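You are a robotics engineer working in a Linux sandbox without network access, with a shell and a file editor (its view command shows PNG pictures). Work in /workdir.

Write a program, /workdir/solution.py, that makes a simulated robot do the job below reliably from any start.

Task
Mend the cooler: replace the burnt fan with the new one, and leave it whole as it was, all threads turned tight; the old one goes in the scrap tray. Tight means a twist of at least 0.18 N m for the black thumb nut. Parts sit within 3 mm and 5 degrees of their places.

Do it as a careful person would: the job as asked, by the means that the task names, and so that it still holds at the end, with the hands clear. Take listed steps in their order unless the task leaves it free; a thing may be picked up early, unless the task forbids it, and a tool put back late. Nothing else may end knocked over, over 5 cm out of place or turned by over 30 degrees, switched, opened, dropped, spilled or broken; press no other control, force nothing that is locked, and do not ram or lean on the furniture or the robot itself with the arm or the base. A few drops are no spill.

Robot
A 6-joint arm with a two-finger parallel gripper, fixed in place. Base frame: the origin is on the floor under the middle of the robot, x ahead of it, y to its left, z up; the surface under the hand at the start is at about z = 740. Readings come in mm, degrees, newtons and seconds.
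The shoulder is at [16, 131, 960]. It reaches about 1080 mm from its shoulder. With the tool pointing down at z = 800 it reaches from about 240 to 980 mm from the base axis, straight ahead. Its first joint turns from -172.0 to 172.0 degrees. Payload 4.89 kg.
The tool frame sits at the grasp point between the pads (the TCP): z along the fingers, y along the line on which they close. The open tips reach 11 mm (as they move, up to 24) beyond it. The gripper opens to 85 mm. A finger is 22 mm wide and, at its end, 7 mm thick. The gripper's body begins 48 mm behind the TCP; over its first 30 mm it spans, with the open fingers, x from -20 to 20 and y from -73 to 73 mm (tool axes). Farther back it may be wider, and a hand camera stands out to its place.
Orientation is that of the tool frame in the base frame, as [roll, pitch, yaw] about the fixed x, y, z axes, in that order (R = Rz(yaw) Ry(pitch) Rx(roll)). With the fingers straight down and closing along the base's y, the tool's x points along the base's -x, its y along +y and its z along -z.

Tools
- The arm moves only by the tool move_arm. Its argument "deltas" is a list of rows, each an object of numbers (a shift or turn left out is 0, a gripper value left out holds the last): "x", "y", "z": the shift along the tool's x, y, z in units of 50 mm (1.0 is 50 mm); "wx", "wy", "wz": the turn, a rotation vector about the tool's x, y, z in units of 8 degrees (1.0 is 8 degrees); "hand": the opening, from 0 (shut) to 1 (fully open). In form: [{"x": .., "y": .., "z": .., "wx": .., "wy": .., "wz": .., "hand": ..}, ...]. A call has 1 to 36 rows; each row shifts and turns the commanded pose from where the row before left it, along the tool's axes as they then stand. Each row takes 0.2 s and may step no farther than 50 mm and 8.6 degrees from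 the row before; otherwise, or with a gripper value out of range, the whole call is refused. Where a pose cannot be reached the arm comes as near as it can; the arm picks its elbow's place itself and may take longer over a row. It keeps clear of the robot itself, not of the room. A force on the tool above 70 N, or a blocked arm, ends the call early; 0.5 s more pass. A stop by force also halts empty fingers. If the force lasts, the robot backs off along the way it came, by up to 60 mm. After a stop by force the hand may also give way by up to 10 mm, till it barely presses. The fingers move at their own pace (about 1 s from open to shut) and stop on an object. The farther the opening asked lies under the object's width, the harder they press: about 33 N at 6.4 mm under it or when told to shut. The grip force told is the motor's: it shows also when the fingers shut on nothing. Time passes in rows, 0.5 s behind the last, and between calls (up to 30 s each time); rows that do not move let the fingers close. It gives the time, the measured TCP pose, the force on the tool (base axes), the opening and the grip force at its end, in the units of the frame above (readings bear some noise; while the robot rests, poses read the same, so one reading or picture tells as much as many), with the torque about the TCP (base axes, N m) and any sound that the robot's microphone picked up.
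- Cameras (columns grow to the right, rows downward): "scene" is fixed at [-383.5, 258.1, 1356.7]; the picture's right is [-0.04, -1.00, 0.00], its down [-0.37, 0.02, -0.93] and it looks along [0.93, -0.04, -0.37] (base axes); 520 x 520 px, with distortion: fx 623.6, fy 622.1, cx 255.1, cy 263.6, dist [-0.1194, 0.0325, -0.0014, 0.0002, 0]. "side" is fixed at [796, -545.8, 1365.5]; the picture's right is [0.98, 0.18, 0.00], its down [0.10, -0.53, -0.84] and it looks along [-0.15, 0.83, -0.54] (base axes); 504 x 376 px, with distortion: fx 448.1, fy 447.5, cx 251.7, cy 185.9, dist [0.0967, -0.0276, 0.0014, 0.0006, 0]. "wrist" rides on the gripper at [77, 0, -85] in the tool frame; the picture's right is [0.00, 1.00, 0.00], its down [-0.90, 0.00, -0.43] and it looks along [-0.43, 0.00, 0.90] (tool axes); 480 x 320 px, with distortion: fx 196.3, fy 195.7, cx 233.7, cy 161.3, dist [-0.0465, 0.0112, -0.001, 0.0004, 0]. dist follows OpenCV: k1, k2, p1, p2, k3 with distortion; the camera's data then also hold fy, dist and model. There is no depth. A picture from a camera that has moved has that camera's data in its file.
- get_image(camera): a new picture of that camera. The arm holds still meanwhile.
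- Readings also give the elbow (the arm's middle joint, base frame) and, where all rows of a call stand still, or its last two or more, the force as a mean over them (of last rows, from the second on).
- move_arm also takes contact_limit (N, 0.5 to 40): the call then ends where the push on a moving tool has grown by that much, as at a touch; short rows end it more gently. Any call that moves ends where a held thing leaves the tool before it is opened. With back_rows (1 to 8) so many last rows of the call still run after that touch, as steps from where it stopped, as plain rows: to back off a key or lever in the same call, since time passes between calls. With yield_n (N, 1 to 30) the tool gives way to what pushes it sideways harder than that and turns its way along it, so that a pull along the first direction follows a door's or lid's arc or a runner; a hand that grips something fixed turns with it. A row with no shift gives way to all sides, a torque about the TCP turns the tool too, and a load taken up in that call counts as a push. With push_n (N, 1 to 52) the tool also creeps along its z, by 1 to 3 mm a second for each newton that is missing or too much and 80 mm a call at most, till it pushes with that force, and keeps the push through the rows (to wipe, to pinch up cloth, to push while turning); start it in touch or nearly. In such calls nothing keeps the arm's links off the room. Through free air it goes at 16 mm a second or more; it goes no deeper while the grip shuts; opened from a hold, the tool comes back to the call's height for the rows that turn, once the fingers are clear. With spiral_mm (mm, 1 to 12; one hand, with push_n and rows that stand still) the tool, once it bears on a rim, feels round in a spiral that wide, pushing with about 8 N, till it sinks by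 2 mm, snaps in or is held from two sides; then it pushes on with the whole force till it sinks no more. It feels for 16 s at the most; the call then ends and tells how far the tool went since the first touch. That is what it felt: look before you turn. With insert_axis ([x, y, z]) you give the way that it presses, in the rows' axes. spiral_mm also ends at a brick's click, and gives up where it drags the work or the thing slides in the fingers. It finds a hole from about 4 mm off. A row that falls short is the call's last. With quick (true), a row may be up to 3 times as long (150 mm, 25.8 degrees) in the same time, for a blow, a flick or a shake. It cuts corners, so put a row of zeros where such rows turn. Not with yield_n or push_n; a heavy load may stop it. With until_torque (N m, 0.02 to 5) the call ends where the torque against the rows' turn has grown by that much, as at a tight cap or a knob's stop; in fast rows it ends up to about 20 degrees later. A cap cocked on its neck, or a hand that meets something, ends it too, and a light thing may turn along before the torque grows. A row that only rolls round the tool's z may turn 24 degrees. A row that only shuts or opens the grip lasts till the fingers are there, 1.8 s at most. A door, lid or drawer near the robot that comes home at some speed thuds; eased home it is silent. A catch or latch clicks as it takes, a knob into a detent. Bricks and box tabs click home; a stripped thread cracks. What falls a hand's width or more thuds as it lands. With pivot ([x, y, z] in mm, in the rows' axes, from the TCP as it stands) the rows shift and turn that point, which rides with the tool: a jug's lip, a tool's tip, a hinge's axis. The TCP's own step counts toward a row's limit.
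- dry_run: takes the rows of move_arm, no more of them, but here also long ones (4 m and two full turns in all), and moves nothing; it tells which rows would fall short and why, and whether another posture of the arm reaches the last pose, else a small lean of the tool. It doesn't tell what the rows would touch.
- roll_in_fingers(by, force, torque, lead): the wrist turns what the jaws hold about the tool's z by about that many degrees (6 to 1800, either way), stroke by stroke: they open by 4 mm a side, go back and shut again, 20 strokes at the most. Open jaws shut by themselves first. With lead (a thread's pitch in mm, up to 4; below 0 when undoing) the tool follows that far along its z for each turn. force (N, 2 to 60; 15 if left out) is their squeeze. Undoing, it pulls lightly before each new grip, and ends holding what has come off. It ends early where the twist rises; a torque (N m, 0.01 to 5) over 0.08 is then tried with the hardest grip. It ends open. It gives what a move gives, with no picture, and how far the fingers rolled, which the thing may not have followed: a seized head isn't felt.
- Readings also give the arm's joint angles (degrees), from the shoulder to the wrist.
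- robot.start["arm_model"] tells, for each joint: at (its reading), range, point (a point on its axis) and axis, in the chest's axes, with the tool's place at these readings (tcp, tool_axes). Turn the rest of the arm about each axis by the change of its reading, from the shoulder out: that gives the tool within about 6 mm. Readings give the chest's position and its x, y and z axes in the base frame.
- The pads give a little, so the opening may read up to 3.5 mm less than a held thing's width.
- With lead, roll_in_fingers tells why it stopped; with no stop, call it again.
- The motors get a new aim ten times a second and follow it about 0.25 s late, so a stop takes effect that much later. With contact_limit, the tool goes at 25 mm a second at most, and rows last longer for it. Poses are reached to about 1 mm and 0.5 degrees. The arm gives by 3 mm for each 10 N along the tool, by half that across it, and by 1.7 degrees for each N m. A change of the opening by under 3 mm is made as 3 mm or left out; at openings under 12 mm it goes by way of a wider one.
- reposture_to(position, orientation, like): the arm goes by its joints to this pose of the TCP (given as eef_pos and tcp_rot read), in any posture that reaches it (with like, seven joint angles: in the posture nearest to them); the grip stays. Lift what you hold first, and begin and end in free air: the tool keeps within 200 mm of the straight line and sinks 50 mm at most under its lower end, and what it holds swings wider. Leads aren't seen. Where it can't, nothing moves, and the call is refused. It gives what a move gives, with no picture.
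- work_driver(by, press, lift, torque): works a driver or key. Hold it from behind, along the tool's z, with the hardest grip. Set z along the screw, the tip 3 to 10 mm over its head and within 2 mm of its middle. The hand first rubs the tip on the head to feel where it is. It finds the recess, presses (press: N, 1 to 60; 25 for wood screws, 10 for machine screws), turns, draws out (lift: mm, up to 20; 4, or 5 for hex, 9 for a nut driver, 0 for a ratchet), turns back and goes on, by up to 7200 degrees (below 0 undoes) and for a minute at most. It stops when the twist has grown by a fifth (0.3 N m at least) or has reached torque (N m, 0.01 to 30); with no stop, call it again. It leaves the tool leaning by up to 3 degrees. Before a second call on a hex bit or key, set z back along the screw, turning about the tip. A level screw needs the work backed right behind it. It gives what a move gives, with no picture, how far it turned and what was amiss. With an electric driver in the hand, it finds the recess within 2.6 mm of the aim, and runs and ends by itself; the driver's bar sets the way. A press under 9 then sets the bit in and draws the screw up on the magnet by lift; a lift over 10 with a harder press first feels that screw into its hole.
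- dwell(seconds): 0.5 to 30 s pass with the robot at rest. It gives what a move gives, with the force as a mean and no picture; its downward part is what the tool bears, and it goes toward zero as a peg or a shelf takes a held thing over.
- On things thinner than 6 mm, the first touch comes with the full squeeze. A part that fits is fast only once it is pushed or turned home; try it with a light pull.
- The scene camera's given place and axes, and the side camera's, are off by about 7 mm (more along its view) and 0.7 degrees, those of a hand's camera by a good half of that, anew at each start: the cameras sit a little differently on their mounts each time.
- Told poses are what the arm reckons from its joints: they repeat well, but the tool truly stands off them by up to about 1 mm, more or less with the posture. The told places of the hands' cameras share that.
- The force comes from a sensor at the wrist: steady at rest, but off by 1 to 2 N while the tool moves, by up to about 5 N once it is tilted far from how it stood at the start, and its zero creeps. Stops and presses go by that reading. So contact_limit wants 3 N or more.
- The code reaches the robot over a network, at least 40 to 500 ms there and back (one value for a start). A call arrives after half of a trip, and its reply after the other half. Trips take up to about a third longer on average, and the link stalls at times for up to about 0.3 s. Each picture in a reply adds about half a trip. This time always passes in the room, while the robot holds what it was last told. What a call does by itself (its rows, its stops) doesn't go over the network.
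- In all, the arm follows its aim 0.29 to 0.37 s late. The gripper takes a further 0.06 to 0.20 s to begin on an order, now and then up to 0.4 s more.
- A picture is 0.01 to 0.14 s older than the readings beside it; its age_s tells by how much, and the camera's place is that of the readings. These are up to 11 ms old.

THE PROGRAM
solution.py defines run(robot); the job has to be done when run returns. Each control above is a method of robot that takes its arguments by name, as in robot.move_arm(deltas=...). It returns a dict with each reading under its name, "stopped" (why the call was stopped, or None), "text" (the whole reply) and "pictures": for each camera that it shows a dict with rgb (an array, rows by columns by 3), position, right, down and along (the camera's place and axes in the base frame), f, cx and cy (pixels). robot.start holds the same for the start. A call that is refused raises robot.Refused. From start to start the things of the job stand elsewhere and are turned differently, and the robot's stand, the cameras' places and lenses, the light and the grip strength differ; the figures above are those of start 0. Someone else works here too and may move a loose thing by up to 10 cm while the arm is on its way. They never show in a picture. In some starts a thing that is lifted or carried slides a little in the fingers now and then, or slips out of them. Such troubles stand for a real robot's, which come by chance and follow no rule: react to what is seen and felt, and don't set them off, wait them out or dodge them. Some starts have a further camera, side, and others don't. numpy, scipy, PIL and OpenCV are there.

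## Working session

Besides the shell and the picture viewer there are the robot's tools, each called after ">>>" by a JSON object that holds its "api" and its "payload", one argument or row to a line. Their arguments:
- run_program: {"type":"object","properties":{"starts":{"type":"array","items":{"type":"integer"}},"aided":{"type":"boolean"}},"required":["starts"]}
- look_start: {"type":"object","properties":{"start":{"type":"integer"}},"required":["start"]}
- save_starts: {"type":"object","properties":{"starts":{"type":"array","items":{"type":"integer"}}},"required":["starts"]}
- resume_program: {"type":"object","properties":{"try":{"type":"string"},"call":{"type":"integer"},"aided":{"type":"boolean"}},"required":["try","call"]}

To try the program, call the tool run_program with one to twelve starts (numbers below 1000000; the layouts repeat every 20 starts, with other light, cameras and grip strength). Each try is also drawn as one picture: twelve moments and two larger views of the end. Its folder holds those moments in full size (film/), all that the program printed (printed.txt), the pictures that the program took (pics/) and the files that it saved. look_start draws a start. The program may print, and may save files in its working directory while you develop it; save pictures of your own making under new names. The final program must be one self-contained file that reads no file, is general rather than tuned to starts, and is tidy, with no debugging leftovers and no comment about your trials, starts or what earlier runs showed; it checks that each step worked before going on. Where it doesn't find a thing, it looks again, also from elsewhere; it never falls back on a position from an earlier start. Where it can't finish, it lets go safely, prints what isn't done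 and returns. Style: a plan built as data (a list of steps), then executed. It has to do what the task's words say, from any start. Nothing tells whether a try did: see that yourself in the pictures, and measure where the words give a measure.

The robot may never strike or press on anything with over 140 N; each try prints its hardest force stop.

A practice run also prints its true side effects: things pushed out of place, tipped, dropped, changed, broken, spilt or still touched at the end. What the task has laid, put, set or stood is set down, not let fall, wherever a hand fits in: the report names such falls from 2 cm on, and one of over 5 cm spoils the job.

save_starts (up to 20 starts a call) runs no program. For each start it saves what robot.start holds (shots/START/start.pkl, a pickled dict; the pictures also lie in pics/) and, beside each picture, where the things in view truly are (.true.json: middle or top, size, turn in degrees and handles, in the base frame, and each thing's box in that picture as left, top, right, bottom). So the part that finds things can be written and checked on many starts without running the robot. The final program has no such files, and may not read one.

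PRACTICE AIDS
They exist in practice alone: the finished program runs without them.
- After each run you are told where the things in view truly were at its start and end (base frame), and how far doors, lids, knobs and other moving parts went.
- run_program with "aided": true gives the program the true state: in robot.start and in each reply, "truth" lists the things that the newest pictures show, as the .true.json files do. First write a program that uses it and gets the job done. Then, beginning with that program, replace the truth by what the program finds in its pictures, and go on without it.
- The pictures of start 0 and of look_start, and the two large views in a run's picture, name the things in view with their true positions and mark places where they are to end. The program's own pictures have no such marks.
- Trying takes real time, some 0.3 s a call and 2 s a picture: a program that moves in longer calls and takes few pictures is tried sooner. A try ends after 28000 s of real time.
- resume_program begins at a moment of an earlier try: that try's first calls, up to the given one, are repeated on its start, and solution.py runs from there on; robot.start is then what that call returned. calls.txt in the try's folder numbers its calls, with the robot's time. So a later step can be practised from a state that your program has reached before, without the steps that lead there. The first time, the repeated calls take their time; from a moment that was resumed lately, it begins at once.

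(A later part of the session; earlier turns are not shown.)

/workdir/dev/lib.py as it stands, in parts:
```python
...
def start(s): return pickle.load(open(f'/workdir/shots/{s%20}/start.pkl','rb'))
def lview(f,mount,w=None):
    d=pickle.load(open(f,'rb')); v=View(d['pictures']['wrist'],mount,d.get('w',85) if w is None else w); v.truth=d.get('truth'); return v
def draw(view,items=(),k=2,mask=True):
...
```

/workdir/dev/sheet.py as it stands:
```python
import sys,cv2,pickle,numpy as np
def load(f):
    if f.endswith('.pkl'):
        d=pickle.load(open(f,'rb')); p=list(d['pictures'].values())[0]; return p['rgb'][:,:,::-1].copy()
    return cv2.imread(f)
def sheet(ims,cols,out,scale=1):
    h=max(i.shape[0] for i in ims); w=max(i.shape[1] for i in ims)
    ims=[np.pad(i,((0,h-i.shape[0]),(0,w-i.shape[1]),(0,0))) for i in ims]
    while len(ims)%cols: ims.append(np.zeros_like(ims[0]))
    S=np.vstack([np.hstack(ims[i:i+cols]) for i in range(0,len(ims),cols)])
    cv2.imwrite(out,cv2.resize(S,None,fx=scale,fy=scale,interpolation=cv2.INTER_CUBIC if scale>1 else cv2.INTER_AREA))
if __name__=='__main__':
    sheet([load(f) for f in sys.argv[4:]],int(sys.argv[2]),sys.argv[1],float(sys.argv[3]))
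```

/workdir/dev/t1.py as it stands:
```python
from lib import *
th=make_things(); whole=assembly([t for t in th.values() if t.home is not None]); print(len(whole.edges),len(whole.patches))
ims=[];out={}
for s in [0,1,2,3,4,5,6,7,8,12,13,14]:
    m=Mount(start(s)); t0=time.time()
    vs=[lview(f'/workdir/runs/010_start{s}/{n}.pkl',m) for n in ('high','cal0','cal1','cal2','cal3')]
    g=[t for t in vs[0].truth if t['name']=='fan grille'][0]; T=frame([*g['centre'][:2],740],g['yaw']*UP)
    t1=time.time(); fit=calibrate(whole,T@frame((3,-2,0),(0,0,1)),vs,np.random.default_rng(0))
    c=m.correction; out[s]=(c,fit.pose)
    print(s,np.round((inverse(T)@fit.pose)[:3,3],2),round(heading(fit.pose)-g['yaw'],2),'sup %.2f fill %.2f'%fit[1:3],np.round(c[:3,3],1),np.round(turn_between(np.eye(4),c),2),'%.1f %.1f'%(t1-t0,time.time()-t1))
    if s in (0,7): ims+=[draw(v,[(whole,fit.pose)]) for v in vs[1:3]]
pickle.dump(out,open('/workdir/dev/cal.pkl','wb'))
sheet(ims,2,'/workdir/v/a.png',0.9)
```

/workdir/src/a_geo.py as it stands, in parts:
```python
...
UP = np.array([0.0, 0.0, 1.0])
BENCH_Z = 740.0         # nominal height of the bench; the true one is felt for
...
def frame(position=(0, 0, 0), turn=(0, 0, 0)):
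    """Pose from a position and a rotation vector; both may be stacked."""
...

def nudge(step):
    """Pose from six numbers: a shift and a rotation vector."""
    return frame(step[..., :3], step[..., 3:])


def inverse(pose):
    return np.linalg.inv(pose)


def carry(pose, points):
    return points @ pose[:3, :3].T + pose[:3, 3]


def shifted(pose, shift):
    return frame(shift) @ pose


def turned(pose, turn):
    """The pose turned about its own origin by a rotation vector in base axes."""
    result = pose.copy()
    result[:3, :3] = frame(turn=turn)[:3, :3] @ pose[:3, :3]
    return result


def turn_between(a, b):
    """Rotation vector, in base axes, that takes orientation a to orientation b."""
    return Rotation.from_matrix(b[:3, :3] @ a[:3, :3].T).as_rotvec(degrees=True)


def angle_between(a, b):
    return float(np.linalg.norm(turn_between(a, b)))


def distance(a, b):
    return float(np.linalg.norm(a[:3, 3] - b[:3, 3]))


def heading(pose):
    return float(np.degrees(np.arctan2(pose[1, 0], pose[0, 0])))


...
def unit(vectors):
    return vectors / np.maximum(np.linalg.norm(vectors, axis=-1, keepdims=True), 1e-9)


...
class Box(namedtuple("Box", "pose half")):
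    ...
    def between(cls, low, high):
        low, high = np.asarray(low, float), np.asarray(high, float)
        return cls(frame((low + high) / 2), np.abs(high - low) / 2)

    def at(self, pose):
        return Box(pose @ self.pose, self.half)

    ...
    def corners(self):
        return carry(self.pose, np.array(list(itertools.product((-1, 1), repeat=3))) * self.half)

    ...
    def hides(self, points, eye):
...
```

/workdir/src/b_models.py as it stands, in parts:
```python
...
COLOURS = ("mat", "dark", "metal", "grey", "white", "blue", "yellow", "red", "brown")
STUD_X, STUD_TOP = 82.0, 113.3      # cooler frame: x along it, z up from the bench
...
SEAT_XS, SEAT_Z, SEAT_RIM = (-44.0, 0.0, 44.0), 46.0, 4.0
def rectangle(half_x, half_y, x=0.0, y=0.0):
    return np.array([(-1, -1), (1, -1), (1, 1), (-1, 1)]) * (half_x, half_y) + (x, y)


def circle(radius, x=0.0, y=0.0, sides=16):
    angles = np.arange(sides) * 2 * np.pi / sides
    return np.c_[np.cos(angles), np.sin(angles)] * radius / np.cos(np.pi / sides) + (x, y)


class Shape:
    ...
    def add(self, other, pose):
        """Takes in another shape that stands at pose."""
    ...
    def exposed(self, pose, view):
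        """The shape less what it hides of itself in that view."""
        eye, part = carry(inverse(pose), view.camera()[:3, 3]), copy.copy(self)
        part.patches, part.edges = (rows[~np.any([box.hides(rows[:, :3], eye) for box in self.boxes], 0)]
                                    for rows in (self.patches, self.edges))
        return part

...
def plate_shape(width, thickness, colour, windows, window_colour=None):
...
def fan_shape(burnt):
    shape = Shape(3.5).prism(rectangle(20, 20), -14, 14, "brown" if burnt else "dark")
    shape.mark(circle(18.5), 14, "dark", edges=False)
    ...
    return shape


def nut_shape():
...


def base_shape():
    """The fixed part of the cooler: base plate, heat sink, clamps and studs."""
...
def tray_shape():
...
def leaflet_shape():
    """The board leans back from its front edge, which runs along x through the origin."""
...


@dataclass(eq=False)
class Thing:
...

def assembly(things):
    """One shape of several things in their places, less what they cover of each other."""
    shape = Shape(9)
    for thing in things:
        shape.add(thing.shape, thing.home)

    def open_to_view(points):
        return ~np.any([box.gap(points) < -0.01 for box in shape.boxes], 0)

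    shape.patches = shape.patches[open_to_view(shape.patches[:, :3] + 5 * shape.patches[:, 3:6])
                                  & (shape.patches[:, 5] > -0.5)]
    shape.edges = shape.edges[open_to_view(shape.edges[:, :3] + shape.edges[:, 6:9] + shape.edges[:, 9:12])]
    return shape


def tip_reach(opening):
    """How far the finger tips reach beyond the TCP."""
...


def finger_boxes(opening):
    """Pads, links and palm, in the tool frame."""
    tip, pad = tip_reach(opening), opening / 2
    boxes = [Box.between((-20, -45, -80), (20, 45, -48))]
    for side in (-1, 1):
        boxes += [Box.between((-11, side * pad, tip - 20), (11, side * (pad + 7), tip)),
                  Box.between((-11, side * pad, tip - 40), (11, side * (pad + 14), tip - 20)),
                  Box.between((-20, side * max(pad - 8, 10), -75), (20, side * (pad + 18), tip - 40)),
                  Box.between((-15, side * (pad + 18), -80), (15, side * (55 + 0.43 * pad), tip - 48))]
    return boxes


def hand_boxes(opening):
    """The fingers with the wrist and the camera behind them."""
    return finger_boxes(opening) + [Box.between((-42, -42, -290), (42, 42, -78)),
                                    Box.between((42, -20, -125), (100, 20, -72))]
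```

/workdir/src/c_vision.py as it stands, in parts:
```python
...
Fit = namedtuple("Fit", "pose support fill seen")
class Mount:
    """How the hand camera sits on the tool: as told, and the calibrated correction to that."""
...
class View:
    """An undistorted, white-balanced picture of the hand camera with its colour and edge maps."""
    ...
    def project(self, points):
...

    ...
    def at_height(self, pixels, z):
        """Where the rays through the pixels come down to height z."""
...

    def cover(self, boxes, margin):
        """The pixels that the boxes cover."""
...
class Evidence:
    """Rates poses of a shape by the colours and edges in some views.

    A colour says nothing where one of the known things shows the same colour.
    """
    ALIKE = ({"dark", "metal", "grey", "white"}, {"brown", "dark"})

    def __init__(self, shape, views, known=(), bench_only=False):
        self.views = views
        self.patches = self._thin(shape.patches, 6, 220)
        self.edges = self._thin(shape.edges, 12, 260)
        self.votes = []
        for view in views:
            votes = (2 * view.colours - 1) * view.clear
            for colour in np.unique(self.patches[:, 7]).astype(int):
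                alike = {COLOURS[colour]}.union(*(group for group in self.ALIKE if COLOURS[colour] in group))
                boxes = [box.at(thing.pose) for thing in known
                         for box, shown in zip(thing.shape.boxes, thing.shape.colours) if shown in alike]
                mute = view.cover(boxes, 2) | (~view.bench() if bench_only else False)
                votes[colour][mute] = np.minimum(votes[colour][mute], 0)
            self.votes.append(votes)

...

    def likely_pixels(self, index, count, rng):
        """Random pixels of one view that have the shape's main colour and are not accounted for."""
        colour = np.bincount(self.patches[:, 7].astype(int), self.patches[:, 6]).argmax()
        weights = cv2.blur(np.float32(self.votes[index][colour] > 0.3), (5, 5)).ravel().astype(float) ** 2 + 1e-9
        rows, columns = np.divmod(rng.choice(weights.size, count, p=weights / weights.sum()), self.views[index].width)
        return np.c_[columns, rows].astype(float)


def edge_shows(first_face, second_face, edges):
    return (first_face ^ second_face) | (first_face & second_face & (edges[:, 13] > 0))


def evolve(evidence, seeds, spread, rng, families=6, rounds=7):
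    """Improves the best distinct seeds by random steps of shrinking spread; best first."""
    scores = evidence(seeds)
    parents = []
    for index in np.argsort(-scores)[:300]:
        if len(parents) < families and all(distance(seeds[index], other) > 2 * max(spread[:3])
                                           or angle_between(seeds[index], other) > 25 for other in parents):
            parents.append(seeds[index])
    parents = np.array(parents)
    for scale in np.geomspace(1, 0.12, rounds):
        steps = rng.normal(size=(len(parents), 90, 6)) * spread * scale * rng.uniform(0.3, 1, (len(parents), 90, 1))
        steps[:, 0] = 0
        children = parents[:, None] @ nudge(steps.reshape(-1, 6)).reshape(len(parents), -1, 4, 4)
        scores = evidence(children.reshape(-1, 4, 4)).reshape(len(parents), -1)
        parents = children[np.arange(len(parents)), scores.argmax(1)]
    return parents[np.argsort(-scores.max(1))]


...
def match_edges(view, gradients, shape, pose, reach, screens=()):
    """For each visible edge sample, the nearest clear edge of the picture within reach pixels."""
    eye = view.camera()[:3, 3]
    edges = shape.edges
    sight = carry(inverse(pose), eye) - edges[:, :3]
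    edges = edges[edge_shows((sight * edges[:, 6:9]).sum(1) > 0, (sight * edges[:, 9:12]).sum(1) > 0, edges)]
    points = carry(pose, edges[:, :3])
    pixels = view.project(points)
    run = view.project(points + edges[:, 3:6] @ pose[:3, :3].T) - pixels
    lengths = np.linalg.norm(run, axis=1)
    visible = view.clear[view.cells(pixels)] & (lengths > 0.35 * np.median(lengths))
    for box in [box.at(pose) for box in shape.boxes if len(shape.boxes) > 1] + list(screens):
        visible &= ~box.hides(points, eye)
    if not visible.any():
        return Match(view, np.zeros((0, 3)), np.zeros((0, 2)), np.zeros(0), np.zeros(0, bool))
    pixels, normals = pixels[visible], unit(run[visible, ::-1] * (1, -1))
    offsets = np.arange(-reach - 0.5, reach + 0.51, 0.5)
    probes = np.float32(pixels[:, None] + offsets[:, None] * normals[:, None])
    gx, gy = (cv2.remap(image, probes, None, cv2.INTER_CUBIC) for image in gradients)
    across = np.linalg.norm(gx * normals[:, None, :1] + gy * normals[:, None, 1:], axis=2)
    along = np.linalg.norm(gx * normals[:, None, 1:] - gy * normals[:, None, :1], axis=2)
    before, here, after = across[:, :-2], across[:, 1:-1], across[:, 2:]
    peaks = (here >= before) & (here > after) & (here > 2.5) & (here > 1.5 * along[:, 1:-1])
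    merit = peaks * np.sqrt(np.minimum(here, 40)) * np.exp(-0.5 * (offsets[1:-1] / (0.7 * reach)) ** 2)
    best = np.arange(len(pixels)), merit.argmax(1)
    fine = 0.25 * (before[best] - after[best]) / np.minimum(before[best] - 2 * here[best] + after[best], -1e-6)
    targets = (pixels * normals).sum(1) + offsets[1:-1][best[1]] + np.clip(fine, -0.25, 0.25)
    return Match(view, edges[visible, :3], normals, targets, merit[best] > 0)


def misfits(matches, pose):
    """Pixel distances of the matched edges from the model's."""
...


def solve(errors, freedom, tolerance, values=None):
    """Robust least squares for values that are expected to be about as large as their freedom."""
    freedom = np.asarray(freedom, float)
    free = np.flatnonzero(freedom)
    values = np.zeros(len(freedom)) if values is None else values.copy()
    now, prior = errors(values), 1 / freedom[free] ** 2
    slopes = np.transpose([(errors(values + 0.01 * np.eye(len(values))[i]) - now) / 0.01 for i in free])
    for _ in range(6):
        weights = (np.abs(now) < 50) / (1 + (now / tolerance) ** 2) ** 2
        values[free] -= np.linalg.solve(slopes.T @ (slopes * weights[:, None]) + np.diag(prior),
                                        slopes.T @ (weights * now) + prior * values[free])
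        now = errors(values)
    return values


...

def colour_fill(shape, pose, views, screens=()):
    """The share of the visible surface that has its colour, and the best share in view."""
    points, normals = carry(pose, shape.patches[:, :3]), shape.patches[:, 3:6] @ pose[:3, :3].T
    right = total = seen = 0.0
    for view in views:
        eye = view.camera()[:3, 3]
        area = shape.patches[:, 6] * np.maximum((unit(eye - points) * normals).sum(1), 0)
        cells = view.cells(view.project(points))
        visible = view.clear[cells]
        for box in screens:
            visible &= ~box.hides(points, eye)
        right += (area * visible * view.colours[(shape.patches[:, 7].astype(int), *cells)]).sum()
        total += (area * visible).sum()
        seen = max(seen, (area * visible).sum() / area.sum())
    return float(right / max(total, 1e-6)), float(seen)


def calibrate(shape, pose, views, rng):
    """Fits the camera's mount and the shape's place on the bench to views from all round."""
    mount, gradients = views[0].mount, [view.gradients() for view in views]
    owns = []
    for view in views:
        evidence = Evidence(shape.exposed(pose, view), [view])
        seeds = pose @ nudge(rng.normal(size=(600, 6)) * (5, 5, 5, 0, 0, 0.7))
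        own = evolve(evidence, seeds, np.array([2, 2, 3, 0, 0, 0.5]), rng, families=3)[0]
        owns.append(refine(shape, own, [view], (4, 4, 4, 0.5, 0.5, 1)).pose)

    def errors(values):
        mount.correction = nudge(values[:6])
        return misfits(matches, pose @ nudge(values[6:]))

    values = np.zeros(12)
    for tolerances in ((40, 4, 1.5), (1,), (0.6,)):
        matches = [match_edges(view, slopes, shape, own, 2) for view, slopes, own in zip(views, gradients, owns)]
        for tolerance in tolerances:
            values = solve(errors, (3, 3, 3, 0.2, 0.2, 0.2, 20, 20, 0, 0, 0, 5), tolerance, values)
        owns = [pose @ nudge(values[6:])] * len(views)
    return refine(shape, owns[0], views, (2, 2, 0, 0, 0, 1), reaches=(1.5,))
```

```bash
cd /workdir && python3 - <<'E'
s=open('src/a_geo.py').read()
s=s.replace('''def nudge(step):
    """Pose from six numbers: a shift and a rotation vector."""
    return frame(step[..., :3], step[..., 3:])
''','''def nudged(pose, steps):
    """The pose moved by six numbers in base axes: a shift, and a turn about its own origin."""
    steps = np.asarray(steps, float)
    result = frame(turn=steps.reshape(-1, 6)[:, 3:]).reshape(steps.shape[:-1] + (4, 4)) @ pose
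    result[..., :3, 3] = pose[..., :3, 3] + steps[..., :3]
    return result


def freedom(shifts, turns, axes=np.eye(3)):
    """The steps, one to a row, by which a pose is uncertain along and about the given axes."""
    rows = np.diag(np.r_[shifts, turns]) @ np.kron(np.eye(2), axes[:3, :3].T)
    return rows[rows.any(1)]


def flat(shift, turn):
    """The freedom of a thing that lies on something level."""
    return freedom((shift, shift, 0), (0, 0, turn))
''')
s=s.replace('''def turned(pose, turn):
    """The pose turned about its own origin by a rotation vector in base axes."""
    result = pose.copy()
    result[:3, :3] = frame(turn=turn)[:3, :3] @ pose[:3, :3]
    return result
''','''def at_level(pose, z):
    return shifted(pose, (z - pose[2, 3]) * UP)


def turned(pose, turn):
    return nudged(pose, np.r_[0, 0, 0, turn])
''')
open('src/a_geo.py','w').write(s)

s=open('src/b_models.py').read()
a=s.index('def finger_boxes'); b=s.index('def hand_boxes')
s=s[:a]+'''def finger_boxes(opening):
    """Palm, pads and links, in the tool frame."""
    tip, pad = tip_reach(opening), opening / 2
    boxes = [Box.between((-20, -45, -80), (20, 45, -61))]
    for side in (-1, 1):
        boxes += [Box.between((-11, side * pad, tip - 38), (11, side * (pad + 7), tip)),
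                  Box.between((-7, side * pad, tip - 38), (7, side * (pad + 13), tip - 11)),
                  Box.between((-19, side * min(pad, 0.45 * pad + 12), -75), (19, side * (pad + 16), tip - 42)),
                  Box.between((-14, side * (pad + 16), -80), (14, side * (52 + 0.5 * pad), tip - 50))]
    return boxes


'''+s[b:]
a=s.index('@dataclass'); b=s.index('def assembly')
s=s[:a]+'''# yaws: turns about its z that leave a part as it was; rests: turns about its y on which it can lie;
# spare: how far the finger tips stay above its foot; entry: height of its foot where its place takes it in.
Kind = namedtuple("Kind", "yaws rests spare entry")
PLATE = Kind((0, 180), (0,), 1.8, STUD_TOP)
FAN = Kind((0, 90, 180, 270), (0, 90, 180), 7.0, SEAT_Z + SEAT_RIM)
NUT = Kind(tuple(range(0, 360, 15)), (0, 90), 2.8, STUD_TOP)
FIXTURE = Kind((0,), (0,), 0.0, 0.0)


@dataclass(eq=False)
class Thing:
    name: str
    shape: Shape
    kind: Kind
    home: np.ndarray = None     # its place in the cooler's frame
    aside: tuple = (0, -150)    # where it had best be laid, in the cooler's frame
    pose: np.ndarray = None     # where it was last seen
    mounted: bool = False

    def boxes(self):
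        return [box.at(self.pose) for box in self.shape.boxes]

    def width(self):
        return 2 * self.shape.half()[1]


def make_things():
    """The cooler's parts from the bottom up, and what stands around it."""
    fan, nut = fan_shape(False), nut_shape()
    parts = [Thing("cooler", base_shape(), FIXTURE, frame())]
    parts += [Thing(f"fan {i + 1}", fan, FAN, frame((x, 0, 60))) for i, x in enumerate(SEAT_XS)]
    parts += [
        Thing("frame", plate_shape(52, 10, "blue", [circle(17.4, x) for x in SEAT_XS]), PLATE,
              frame((0, 0, 79)), (0, -130)),
        Thing("cassette", plate_shape(48, 12, "yellow", [rectangle(67.4, 19.5)], "metal"), PLATE,
              frame((0, 0, 90)), (0, -220)),
        Thing("grille", plate_shape(52, 9, "grey", [rectangle(70, 23)]), PLATE, frame((0, 0, 100.5)), (0, -310)),
        Thing("left nut", nut, NUT, frame((-STUD_X, 0, 113.5)), (-170, -120)),
        Thing("right nut", nut, NUT, frame((STUD_X, 0, 113.5)), (170, -120))]
    for part in parts:
        part.mounted = True
    others = [Thing("new fan", fan, FAN, aside=(170, -210)),
              Thing("tray", tray_shape(), FIXTURE), Thing("leaflet", leaflet_shape(), FIXTURE)]
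    return {thing.name: thing for thing in parts + others}


'''+s[b:]
open('src/b_models.py','w').write(s)

s=open('src/c_vision.py').read()
a=s.index('def evolve'); b=s.index('Match = ')
s=s[:a]+'''def evolve(evidence, seeds, spread, rng, families=6, rounds=8):
    """Improves the best distinct seeds by random steps of shrinking spread; best first."""
    parents = []
    for seed in seeds[np.argsort(-evidence(seeds))[:200]]:
        if len(parents) < families and all(distance(seed, other) > 2 * np.abs(spread[:, :3]).max()
                                           or angle_between(seed, other) > 25 for other in parents):
            parents.append(seed)
    parents = np.array(parents)
    for scale in np.geomspace(1, 0.12, rounds):
        steps = rng.normal(size=(len(parents), 90, len(spread))) * rng.uniform(0.3, 1, (len(parents), 90, 1))
        steps[:, 0] = 0
        children = nudged(parents[:, None], scale * steps @ spread)
        scores = evidence(children.reshape(-1, 4, 4)).reshape(len(parents), -1)
        parents = children[np.arange(len(parents)), scores.argmax(1)]
    return parents[np.argsort(-scores.max(1))]


'''+s[b:]
a=s.index('def solve'); b=s.index('def colour_fill')
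s=s[:a]+'''def solve(errors, values, tolerance):
    """Robust least squares for values that are expected to be about 1 in size."""
    now, identity = errors(values), np.eye(len(values))
    slopes = np.transpose([(errors(values + step) - now) / 0.01 for step in 0.01 * identity])
    for _ in range(6):
        weights = (np.abs(now) < 50) / (1 + (now / tolerance) ** 2) ** 2
        values = values - np.linalg.solve(slopes.T @ (slopes * weights[:, None]) + identity,
                                          slopes.T @ (weights * now) + values)
        now = errors(values)
    return values


def refine(shape, guess, views, spread, screens=(), reaches=(3, 2, 1.5)):
    """Snaps the model's edges to those of the pictures, and tells how well it then fits."""
    gradients = [view.gradients() for view in views]
    pose, values = guess, np.zeros(len(spread))
    for reach in reaches:
        matches = [match_edges(view, slopes, shape, pose, reach, screens) for view, slopes in zip(views, gradients)]
        values = solve(lambda steps: misfits(matches, nudged(guess, steps @ spread)), values, reach / 2)
        pose = nudged(guess, values @ spread)
    errors = np.abs(misfits(matches, pose))
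    support = float(np.mean(errors < 0.8)) if len(errors) > 10 else 0.0
    return Fit(pose, support, *colour_fill(shape, pose, views, screens))


def track(shape, guess, views, spread, rng, screens=()):
    """Fits a shape that lies within about spread of the guess."""
    evidence = Evidence(shape.exposed(guess, views[-1]), views, screens=screens)
    seeds = nudged(guess, np.vstack([np.zeros(len(spread)), rng.normal(size=(500, len(spread)))]) @ spread)
    return refine(shape, evolve(evidence, seeds, spread / 2, rng, families=3)[0], views, spread, screens)


'''+s[b:]
s=s.replace('''        for box in screens:
            visible &= ~box.hides(points, eye)
        right +=''','''        for box in [box.at(pose) for box in shape.boxes if len(shape.boxes) > 1] + list(screens):
            visible &= ~box.hides(points, eye)
        right +=''')
a=s.index('def calibrate')
s=s[:a]+'''def calibrate(shape, guess, views, rng):
    """Fits the camera's mount and the shape's place on the bench to views from all round."""
    mount, gradients = views[0].mount, [view.gradients() for view in views]
    poses = [track(shape, guess, [view], freedom((6, 6, 5), (0.3, 0.3, 1)), rng).pose for view in views]

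    def errors(steps):
        mount.correction = frame(3 * steps[:3], 0.25 * steps[3:6])
        return misfits(matches, nudged(guess, steps[6:] @ flat(20, 5)))

    values = np.zeros(9)
    for tolerances in ((40, 4, 1.5), (1,), (0.6,)):
        matches = [match_edges(view, slopes, shape, pose, 2) for view, slopes, pose in zip(views, gradients, poses)]
        for tolerance in tolerances:
            values = solve(errors, values, tolerance)
        poses = [nudged(guess, values[6:] @ flat(20, 5))] * len(views)
    return refine(shape, poses[0], views, flat(2, 1), reaches=(1.5,))


'''
s=s.replace('''    A colour says nothing where one of the known things shows the same colour.
''','''    A colour says nothing where one of the known things shows the same colour, or behind a screen.
''')
s=s.replace("def __init__(self, shape, views, known=(), bench_only=False):","def __init__(self, shape, views, known=(), screens=(), bench_only=False):")
s=s.replace('''            votes = (2 * view.colours - 1) * view.clear
''','''            votes = (2 * view.colours - 1) * (view.clear & ~view.cover(screens, 0))
''')
open('src/c_vision.py','w').write(s)
E
cat > src/d_arm.py <<'E'
# ---------------------------------------------------------------------------- the arm

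class Arm:
    """Takes the tool through poses in the base frame, within the reach and the wrist's range."""
    SPAN = 806.0                                # upper arm and forearm, a little short of straight
    SIDE, FORWARD, HAND = 133.3, 99.7, 242.0    # the three links of the wrist
    NEAREST = 290.0                             # from the base axis
    ROLL_LIMIT = 166.0
    FULL_OPENING = 85.0

    def __init__(self, robot):
        self.robot = robot
        self.shoulder = np.add(robot.start["chest position"], robot.start["arm_model"]["point"][0])
        self.mount = Mount(robot.start)
        self._read(robot.start)
        self.aim = self.pose

    def _read(self, reply):
        self.pose = frame(reply["eef_pos"], Rotation.from_euler("xyz", reply["tcp_rot"], degrees=True).as_rotvec(degrees=True))
        self.opening = reply["gripper_width"]
        self.force = np.array(reply.get("mean force", reply["contact_force"]))
        self.twist = reply["wrist_torque"][2]

    def _wrist(self, position, axis):
        """How far upper arm and forearm have to span, and the tool's x at zero roll."""
        wrist = position - self.HAND * axis - self.shoulder
        swing = np.arctan2(wrist[1], wrist[0]) - np.arcsin(min(1, self.SIDE / np.hypot(*wrist[:2])))
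        side = np.array([-np.sin(swing), np.cos(swing), 0])
        inward = unit(np.cross(side, axis))
        return np.linalg.norm(wrist - self.SIDE * side + self.FORWARD * inward), inward

    def roll(self, pose):
        """The angle of the last joint at that pose."""
        inward = self._wrist(pose[:3, 3], pose[:3, 2])[1]
        return float(np.degrees(np.arctan2(-inward @ pose[:3, 1], inward @ pose[:3, 0])))

    def posed(self, position, axis, roll):
        inward, pose = self._wrist(position, axis)[1], frame(position)
        pose[:3, :3] = np.c_[inward, np.cross(axis, inward), axis]
        return pose @ frame(turn=roll * UP)

    def reaches(self, pose):
        return (self._wrist(pose[:3, 3], pose[:3, 2])[0] < self.SPAN and np.hypot(*pose[:2, 3]) > self.NEAREST
                and abs(self.roll(pose)) < self.ROLL_LIMIT + 3)

    def path(self, start, end, step=45.0):
        """Poses along the straight line, one to a row; the wrist goes the way round that it can."""
        ends = np.array([np.r_[pose[:3, 3], pose[:3, 2], self.roll(pose)] for pose in (start, end)])
        count = max(1, int(np.ceil(distance(start, end) / step)))
        while True:
            poses = [self.posed(row[:3], unit(row[3:6]), row[6]) for row in np.linspace(*ends, count + 1)]
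            widest = max(map(angle_between, poses, poses[1:]))
            if widest < 8.2:
                return poses[1:]
            count = int(np.ceil(count * widest / 8))

    def follow(self, poses, opening=None, **limits):
        """Goes through the poses; tells whether it got to the last without a stop."""
        for first in range(0, len(poses), 36):
            rows = []
            for pose in poses[first:first + 36]:
                step = inverse(self.aim) @ pose
                values = np.r_[step[:3, 3] / 50, turn_between(frame(), step) / 8].round(5)
                rows.append(dict(zip(("x", "y", "z", "wx", "wy", "wz"), values.tolist())))
                if opening is not None:
                    rows[-1]["hand"] = opening / self.FULL_OPENING
                self.aim = pose
            reply = self.robot.move_arm(deltas=rows, **limits)
            self._read(reply)
            if reply["stopped"] or distance(self.aim, self.pose) > 5 or angle_between(self.aim, self.pose) > 2:
                self.aim = self.pose
            if reply["stopped"]:
                return False
        return True

    def move(self, pose, step=45.0, **limits):
        return self.follow(self.path(self.aim, pose, step), **limits)

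    def settle(self, pose):
        """Takes out what the measured pose still lacks."""
        for _ in range(3):
            if distance(self.pose, pose) < 0.4 and angle_between(self.pose, pose) < 0.3:
                return
            self.aim = self.pose
            self.move(pose)

    def spin(self, angle, lead=0.0, step=24.0, **limits):
        """Rolls about the tool's z, which screws in for a positive angle, and follows the lead."""
        angles = np.linspace(0, angle, int(np.ceil(abs(angle) / (step - 0.1))) + 1)[1:, None]
        return self.follow(list(self.aim @ frame(angles * lead / 360 * UP, angles * UP)), **limits)

    def rest(self):
        """Stands still for a steady reading of the force."""
        self.follow([self.aim] * 3)

    def set_opening(self, opening):
        self._read(self.robot.move_arm(deltas=[{"hand": opening / self.FULL_OPENING}]))

    def look(self):
        return View(self.robot.get_image(camera="wrist")["pictures"]["wrist"], self.mount, self.opening)


E
cat > src/e_scene.py <<'E'
# ---------------------------------------------------------------------------- what is where

def convincing(fit):
    return fit.support > 0.5 and fit.fill > 0.55 and fit.seen > 0.3


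def merit(fit):
    return fit.support * fit.fill * min(1, 2 * fit.seen)


def foot(shape, pose):
    """The height of the shape's lowest point."""
    return min(box.at(pose).corners()[:, 2].min() for box in shape.boxes)


class Scene:
    """The things on the bench as far as they have been seen, and the room between them."""
    CELLS = np.stack(np.meshgrid(np.arange(100.0, 1100, 10), np.arange(-800.0, 800, 10), indexing="ij"), -1)

    def __init__(self):
        self.things = make_things()
        self.cooler = self.things["cooler"]
        self.bench = BENCH_Z
        self.mat = np.zeros(self.CELLS.shape[:2], bool)
        self.rng = np.random.default_rng(0)

    def known(self, *ignored):
        return [thing for thing in self.things.values() if thing.pose is not None and thing not in ignored]

    def obstacles(self, *ignored):
        return [box for thing in self.known(*ignored) for box in thing.boxes()]

    def mounted(self):
        return [thing for thing in self.things.values() if thing.mounted]

    def put_cooler(self, pose):
        """Notes where the cooler stands; its y points away from the robot."""
        if pose[:2, 1] @ pose[:2, 3] < 0 and self.cooler.pose is None:
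            pose = turned(pose, 180 * UP)
        for thing in self.mounted():
            thing.pose = pose @ thing.home

    def chart(self, view):
        """Notes where the view shows bare mat."""
        cells = view.cells(view.project(np.insert(self.CELLS, 2, self.bench, -1)))
        self.mat |= view.clear[cells] & (view.colours[COLOURS.index("mat")][cells] > 0.5)

    def clearance(self, boxes, poses, ignored=(), spacing=8.0):
        """The least gap between boxes that ride on the poses and anything else."""
        skin = np.vstack([box.skin(max(spacing, box.half.min() / 2)) for box in boxes])
        points = np.vstack([carry(pose, skin) for pose in poses])
        gap = points[:, 2].min() - self.bench
        for box in self.obstacles(*ignored):
            near = points[points[:, 2] < box.corners()[:, 2].max() + min(gap, 40)]
            gap = min(gap, box.gap(near).min(initial=40))
        return float(gap)

    def free_spots(self, thing):
        """Level poses on bare mat with room around the thing, nearest to its wished place first."""
        cooler, half = self.cooler.pose, thing.shape.half()
        points = np.insert(self.CELLS, 2, self.bench + 5, -1)
        free = self.mat.copy()
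        for box in self.obstacles(thing):
            free &= box.gap(points) > 30
        offsets = np.stack(np.meshgrid(np.arange(-450.0, 451, 10), np.arange(-450.0, -99, 10)), -1).reshape(-1, 2)
        outline = Box(frame(), half * (1, 1, 0) + (5, 5, 0)).skin(15)
        for offset in offsets[np.argsort(np.linalg.norm(offsets - thing.aside, axis=1))]:
            spot = cooler @ frame((*offset, 0))
            cells = np.round((carry(spot, outline)[:, :2] - self.CELLS[0, 0]) / 10).astype(int)
            if (cells >= 0).all() and (cells < free.shape).all() and free[tuple(cells.T)].all():
                yield spot

    def search(self, thing, views, shape=None, tumbled=False):
        """The best fit of a thing anywhere in the last of the views.

        A thing that may have tumbled is sought on all its sides, on top of others and leaning.
        """
        shape, view = shape or thing.shape, views[-1]
        screens = self.obstacles(thing)
        evidence = Evidence(shape, views, self.known(thing), bench_only=thing.kind is not FIXTURE)
        size = float(shape.half().max())
        spread = flat(4 + size / 12, min(14, 400 / size))
        trials = [(rest, self.bench, spread) for rest in (thing.kind.rests if tumbled else (0,))]
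        if tumbled:
            loose = freedom((7, 7, 7), (12, 12, 8))
            top = max(box.corners()[:, 2].max() for box in self.mounted()[-1].boxes())
            trials += [(rest, level, loose) for rest in thing.kind.rests for level in (self.bench + 25, top)]
        fits = []
        for rest, level, spread in trials:
            resting = frame(turn=(0, rest, 0))
            places = view.at_height(evidence.likely_pixels(2500, self.rng), level - foot(shape, resting))
            if level > self.bench + 40:
                places[::2, :2] = carry(self.cooler.pose, self.rng.uniform(-1, 1, (1250, 3)) * (100, 35, 0))[:, :2]
            seeds = frame(places, self.rng.uniform(0, 360, (len(places), 1)) * UP) @ resting
            if len(spread) > 3:
                seeds = nudged(seeds, self.rng.normal(size=(len(seeds), 6)) @ spread)
            for pose in evolve(evidence, seeds, spread, self.rng)[:3]:
                fit = refine(shape, pose, views, spread / 2, screens)
                if self.possible(thing, shape, fit.pose):
                    fits.append((merit(fit) - 0.08 * (len(spread) > 3) - 0.03 * (rest > 0), len(fits), fit))
        return max(fits)[-1] if fits else Fit(None, 0.0, 0.0, 0.0)

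    def possible(self, thing, shape, pose):
        """Whether the thing could lie so: not inside anything, and not in the air."""
        gap = self.clearance(shape.boxes, [pose], [thing])
        return thing.kind is FIXTURE or -6 < gap < 6


E
python3 - <<'E'
s=open('/workdir/src/c_vision.py').read()
a=s.index('    def likely_pixels'); b=s.index('def edge_shows')
s=s[:a]+'''    def likely_pixels(self, count, rng):
        """Random pixels of the last view that have the shape's main colour and are not accounted for."""
        colour = np.bincount(self.patches[:, 7].astype(int), self.patches[:, 6]).argmax()
        weights = cv2.blur(np.float32(self.votes[-1][colour] > 0.3), (5, 5)).ravel().astype(float) ** 2 + 1e-9
        rows, columns = np.divmod(rng.choice(weights.size, count, p=weights / weights.sum()), self.views[-1].width)
        return np.c_[columns, rows].astype(float)


'''+s[b:]
open('/workdir/src/c_vision.py','w').write(s)
E
cat > dev/t6.py <<'E'
from lib import *
ims=[]
for s in [0,1,2,3,4,5,6,7,8,12,13,14]:
    m=Mount(start(s)); sc=Scene(); whole=assembly(sc.mounted())
    sv,hi=[lview(f'/workdir/runs/010_start{s}/{n}.pkl',m) for n in ('survey','high')]
    T=start(s)['truth'] if 'truth' in start(s) else None
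    tr={t['name']:t for t in sv.truth+hi.truth if 'centre' in t and not(t['name']=='fan' and t['centre'][2]>780)}
    t0=time.time()
    def show(n,f,t):
        if f.pose is None: print('   ',n,None); return
        print('   ',n,'sup %.2f fill %.2f seen %.2f'%f[1:],np.round(f.pose[:2,3]-t['centre'][:2],1) if t else '-',round((heading(f.pose)-t['yaw']+45)%90-45,1) if t else '','%.1f'%(time.time()-t0))
    print(s)
    f=sc.search(sc.cooler,[sv],whole); show('cooler',f,tr.get('fan grille')); items=[(whole,f.pose)]
    sc.put_cooler(f.pose)
    for n,k in (('leaflet','leaflet'),('tray','scrap tray'),('new fan','fan')):
        th=sc.things[n]; fs=[sc.search(th,[v]) for v in (sv,hi)]
        for f in fs: show(n,f,tr.get(k))
        f=max(fs,key=merit); th.pose=f.pose; items.append((th.shape,f.pose))
    ims+=[draw(sv,[i for i in items if i[1] is not None],k=1),draw(hi,[i for i in items if i[1] is not None],k=1)]
sheet(ims,4,'/workdir/v/a.png',1)
E
cd dev && python3 t1.py | tail -4; python3 t6.py
```

```text
8 [-1.15 -0.17  0.  ] 0.37 sup 0.90 fill 0.93 [3.  2.1 2.2] [-0.11 -0.11 -0.13] 0.5 1.4
12 [-0.48 -0.6   0.  ] 0.08 sup 0.88 fill 0.94 [4.1 2.6 2.6] [-0.07  0.28 -0.13] 0.5 1.3
13 [0.63 0.19 0.  ] 0.17 sup 0.89 fill 0.93 [-2.4  1.8  6.9] [-0.41 -0.02 -0.02] 0.4 1.7
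14 [-1.74 -0.5   0.  ] 0.27 sup 0.89 fill 0.95 [ 2.8 -1.8 -2.2] [ 0.06 -0.08 -0.1 ] 0.4 1.6
0
    cooler sup 0.30 fill 0.72 seen 0.50 [722.7 -79.2] -8.7 0.5
    leaflet sup 0.43 fill 0.90 seen 0.51 [-54.9 -97.4] 4.4 1.3
    leaflet sup 0.36 fill 0.97 seen 0.51 [-9.8 53.7] -16.3 1.3
    tray sup 0.65 fill 0.90 seen 1.00 [ 2.7 -6.4] -0.1 2.0
    tray sup 0.59 fill 1.00 seen 0.85 [ 7.9 -9.2] -0.2 2.0
    new fan sup 0.32 fill 0.68 seen 1.00 [-154.6   27.3] 11.7 3.0
    new fan sup 0.87 fill 0.79 seen 1.00 [ 5.7 -5.8] -0.0 3.0
1
    cooler sup 0.21 fill 0.74 seen 0.72 [352.3 708.1] -38.3 0.6
    leaflet sup 0.17 fill 0.87 seen 0.67 [-6.3 71.3] -25.6 1.2
    leaflet sup 0.35 fill 0.94 seen 0.50 [ 2.7 88.1] -1.7 1.2
    tray sup 0.56 fill 0.95 seen 0.88 [0.2 1.5] -0.8 1.9
    tray sup 0.46 fill 0.96 seen 1.00 [-1.4  0. ] -0.9 1.9
    new fan sup 0.76 fill 0.91 seen 1.00 [-1.2  4.3] 4.1 2.8
    new fan sup 0.80 fill 0.86 seen 1.00 [-2.   1.5] 1.0 2.8
2
    cooler sup 0.16 fill 0.78 seen 0.71 [ 79.3 691.7] -1.5 0.5
    leaflet sup 0.28 fill 0.87 seen 0.59 [212.4 279.6] 14.1 1.2
    leaflet sup 0.41 fill 0.82 seen 0.55 [-14.8   3. ] -25.4 1.2
    tray sup 0.00 fill 0.00 seen 0.00 -  1.9
    tray sup 0.71 fill 1.00 seen 0.93 -  1.9
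    new fan sup 0.28 fill 0.77 seen 1.00 [-90.6 249.7] -20.8 3.0
    new fan sup 0.98 fill 0.79 seen 1.00 [ 1.9 -3.7] -0.8 3.0
3
    cooler sup 0.09 fill 0.84 seen 0.57 [713.  436.3] -7.7 0.6
    leaflet sup 0.28 fill 0.99 seen 0.39 [-141.3  733.5] -7.5 1.1
    leaflet sup 0.44 fill 0.84 seen 0.55 [-18.  -10.1] 20.0 1.1
    tray sup 0.21 fill 0.91 seen 0.29 [ 13.7 -21.7] 15.5 1.9
    tray sup 0.39 fill 0.90 seen 1.00 [3.1 2.9] -0.0 1.9
    new fan sup 0.30 fill 0.83 seen 1.00 [ 187.2 -108.3] 17.9 2.8
    new fan sup 0.40 fill 0.62 seen 1.00 [422.6 -17.6] 24.4 2.8
4
    cooler sup 0.15 fill 0.81 seen 0.69 [640.8 297.7] 5.0 0.7
    leaflet sup 0.27 fill 0.93 seen 0.35 [-91.  719.7] 8.0 1.3
    leaflet sup 0.59 fill 0.75 seen 0.58 [-61.9  -5.8] -5.6 1.3
    tray sup 0.41 fill 0.85 seen 0.92 [ 6.5 -4.4] 4.4 1.8
    tray sup 0.46 fill 0.94 seen 1.00 [1.9 0.6] -0.6 1.8
    new fan sup 0.90 fill 0.80 seen 1.00 [3.2 6.4] -2.1 2.7
    new fan sup 0.39 fill 0.72 seen 1.00 [123.9 -23.5] 44.5 2.7
5
    cooler sup 0.21 fill 0.86 seen 0.59 [ 764.4 -395.1] -44.1 0.5
    leaflet sup 0.36 fill 0.87 seen 0.46 [ -36.3 -106.3] 8.5 1.4
    leaflet sup 0.33 fill 0.85 seen 0.52 [-22.7  76.9] -11.5 1.4
    tray sup 0.61 fill 0.91 seen 1.00 [-4.6 -5.1] -0.1 2.2
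    tray sup 0.72 fill 1.00 seen 0.89 [  1.8 -11.4] 0.0 2.2
    new fan sup 0.43 fill 0.67 seen 1.00 [-185.3    7.7] 21.6 3.2
    new fan sup 0.99 fill 0.82 seen 1.00 [-0.3 -7.7] -0.2 3.3
6
    cooler sup 0.16 fill 0.74 seen 0.57 [-201.6  690.7] 6.8 0.6
    leaflet sup 0.31 fill 0.88 seen 0.34 [-168.7  748. ] -14.4 1.3
    leaflet sup 0.46 fill 0.82 seen 0.63 [-113.6    3.2] 2.5 1.3
    tray sup 0.31 fill 0.19 seen 0.15 -  2.0
    tray sup 0.50 fill 0.93 seen 0.95 -  2.0
    new fan sup 0.63 fill 0.77 seen 1.00 [-6.9 15.8] -6.8 2.8
    new fan sup 0.90 fill 0.80 seen 1.00 [-2.4  7.1] -0.3 2.8
7
    cooler sup 0.21 fill 0.77 seen 0.74 [534.9 313. ] 16.7 0.5
    leaflet sup 0.33 fill 0.99 seen 0.37 [-128.2  672.5] -9.1 1.2
    leaflet sup 0.23 fill 0.76 seen 0.64 [-30.5 -56.5] 11.4 1.2
    tray sup 0.21 fill 0.88 seen 0.55 [-31.   -9.9] -31.3 1.8
    tray sup 0.37 fill 0.94 seen 1.00 [-4.5 -2. ] 0.3 1.8
    new fan sup 0.34 fill 0.90 seen 0.94 [ 451.2 -212.3] -21.6 2.8
    new fan sup 0.40 fill 0.67 seen 1.00 [132.7 -53.3] 28.3 2.8
8
    cooler sup 0.53 fill 0.87 seen 0.56 [-6.2 -1.3] -2.7 0.4
    leaflet sup 0.30 fill 0.94 seen 0.58 [-15.9 -23.7] 1.2 1.1
    leaflet sup 0.42 fill 0.88 seen 0.68 [-16.6  60.2] 2.8 1.1
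    tray sup 0.23 fill 0.17 seen 0.14 [ 38.5 -10.7] 18.6 1.7
    tray sup 0.41 fill 0.93 seen 1.00 [-1.1 -4.2] 0.7 1.7
    new fan sup 0.44 fill 0.64 seen 1.00 [233.1 208. ] 3.3 2.5
    new fan sup 0.92 fill 0.90 seen 1.00 [-1.9 -1.5] 0.4 2.5
12
    cooler sup 0.83 fill 0.93 seen 0.55 [-4.9 -6.6] -0.1 0.6
    leaflet sup 0.39 fill 0.84 seen 0.55 [-86.6 -19.9] -8.2 1.2
    leaflet sup 0.27 fill 0.84 seen 0.60 [3.1 0.4] 31.2 1.2
    tray sup 0.29 fill 0.52 seen 0.22 -  1.9
    tray sup 0.77 fill 1.00 seen 0.85 -  1.9
    new fan sup 0.99 fill 0.78 seen 1.00 [-4.6 -7.4] -0.2 2.7
    new fan sup 0.90 fill 0.83 seen 1.00 [-4.2 -5.4] 0.0 2.7
13
    cooler sup 0.37 fill 0.85 seen 0.55 [-12.7  -0.5] -5.0 0.5
    leaflet sup 0.53 fill 0.99 seen 0.55 [183.1 231.4] -10.1 1.2
    leaflet sup 0.36 fill 0.97 seen 0.52 [65.8 24.8] -4.1 1.2
    tray sup 0.44 fill 0.70 seen 0.20 -  1.8
    tray sup 0.65 fill 1.00 seen 0.89 -  1.8
    new fan sup 0.96 fill 0.77 seen 1.00 [-7.3 -1.8] 0.5 2.6
    new fan sup 0.34 fill 0.66 seen 1.00 [342.1 -45.9] -12.0 2.6
14
    cooler sup 0.11 fill 0.78 seen 0.68 [-56.3 704.2] 0.4 0.5
    leaflet sup 0.25 fill 0.99 seen 0.40 [-83.2 832.8] -12.6 1.1
    leaflet sup 0.35 fill 0.81 seen 0.66 [-91.5  13. ] -10.3 1.1
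    tray sup 0.00 fill 0.00 seen 0.00 -  1.8
    tray sup 0.57 fill 0.99 seen 0.93 -  1.8
    new fan sup 0.98 fill 0.78 seen 1.00 [1.9 3. ] -0.2 2.7
    new fan sup 0.95 fill 0.86 seen 1.00 [ 1.6 -0.2] -0.4 2.7
```

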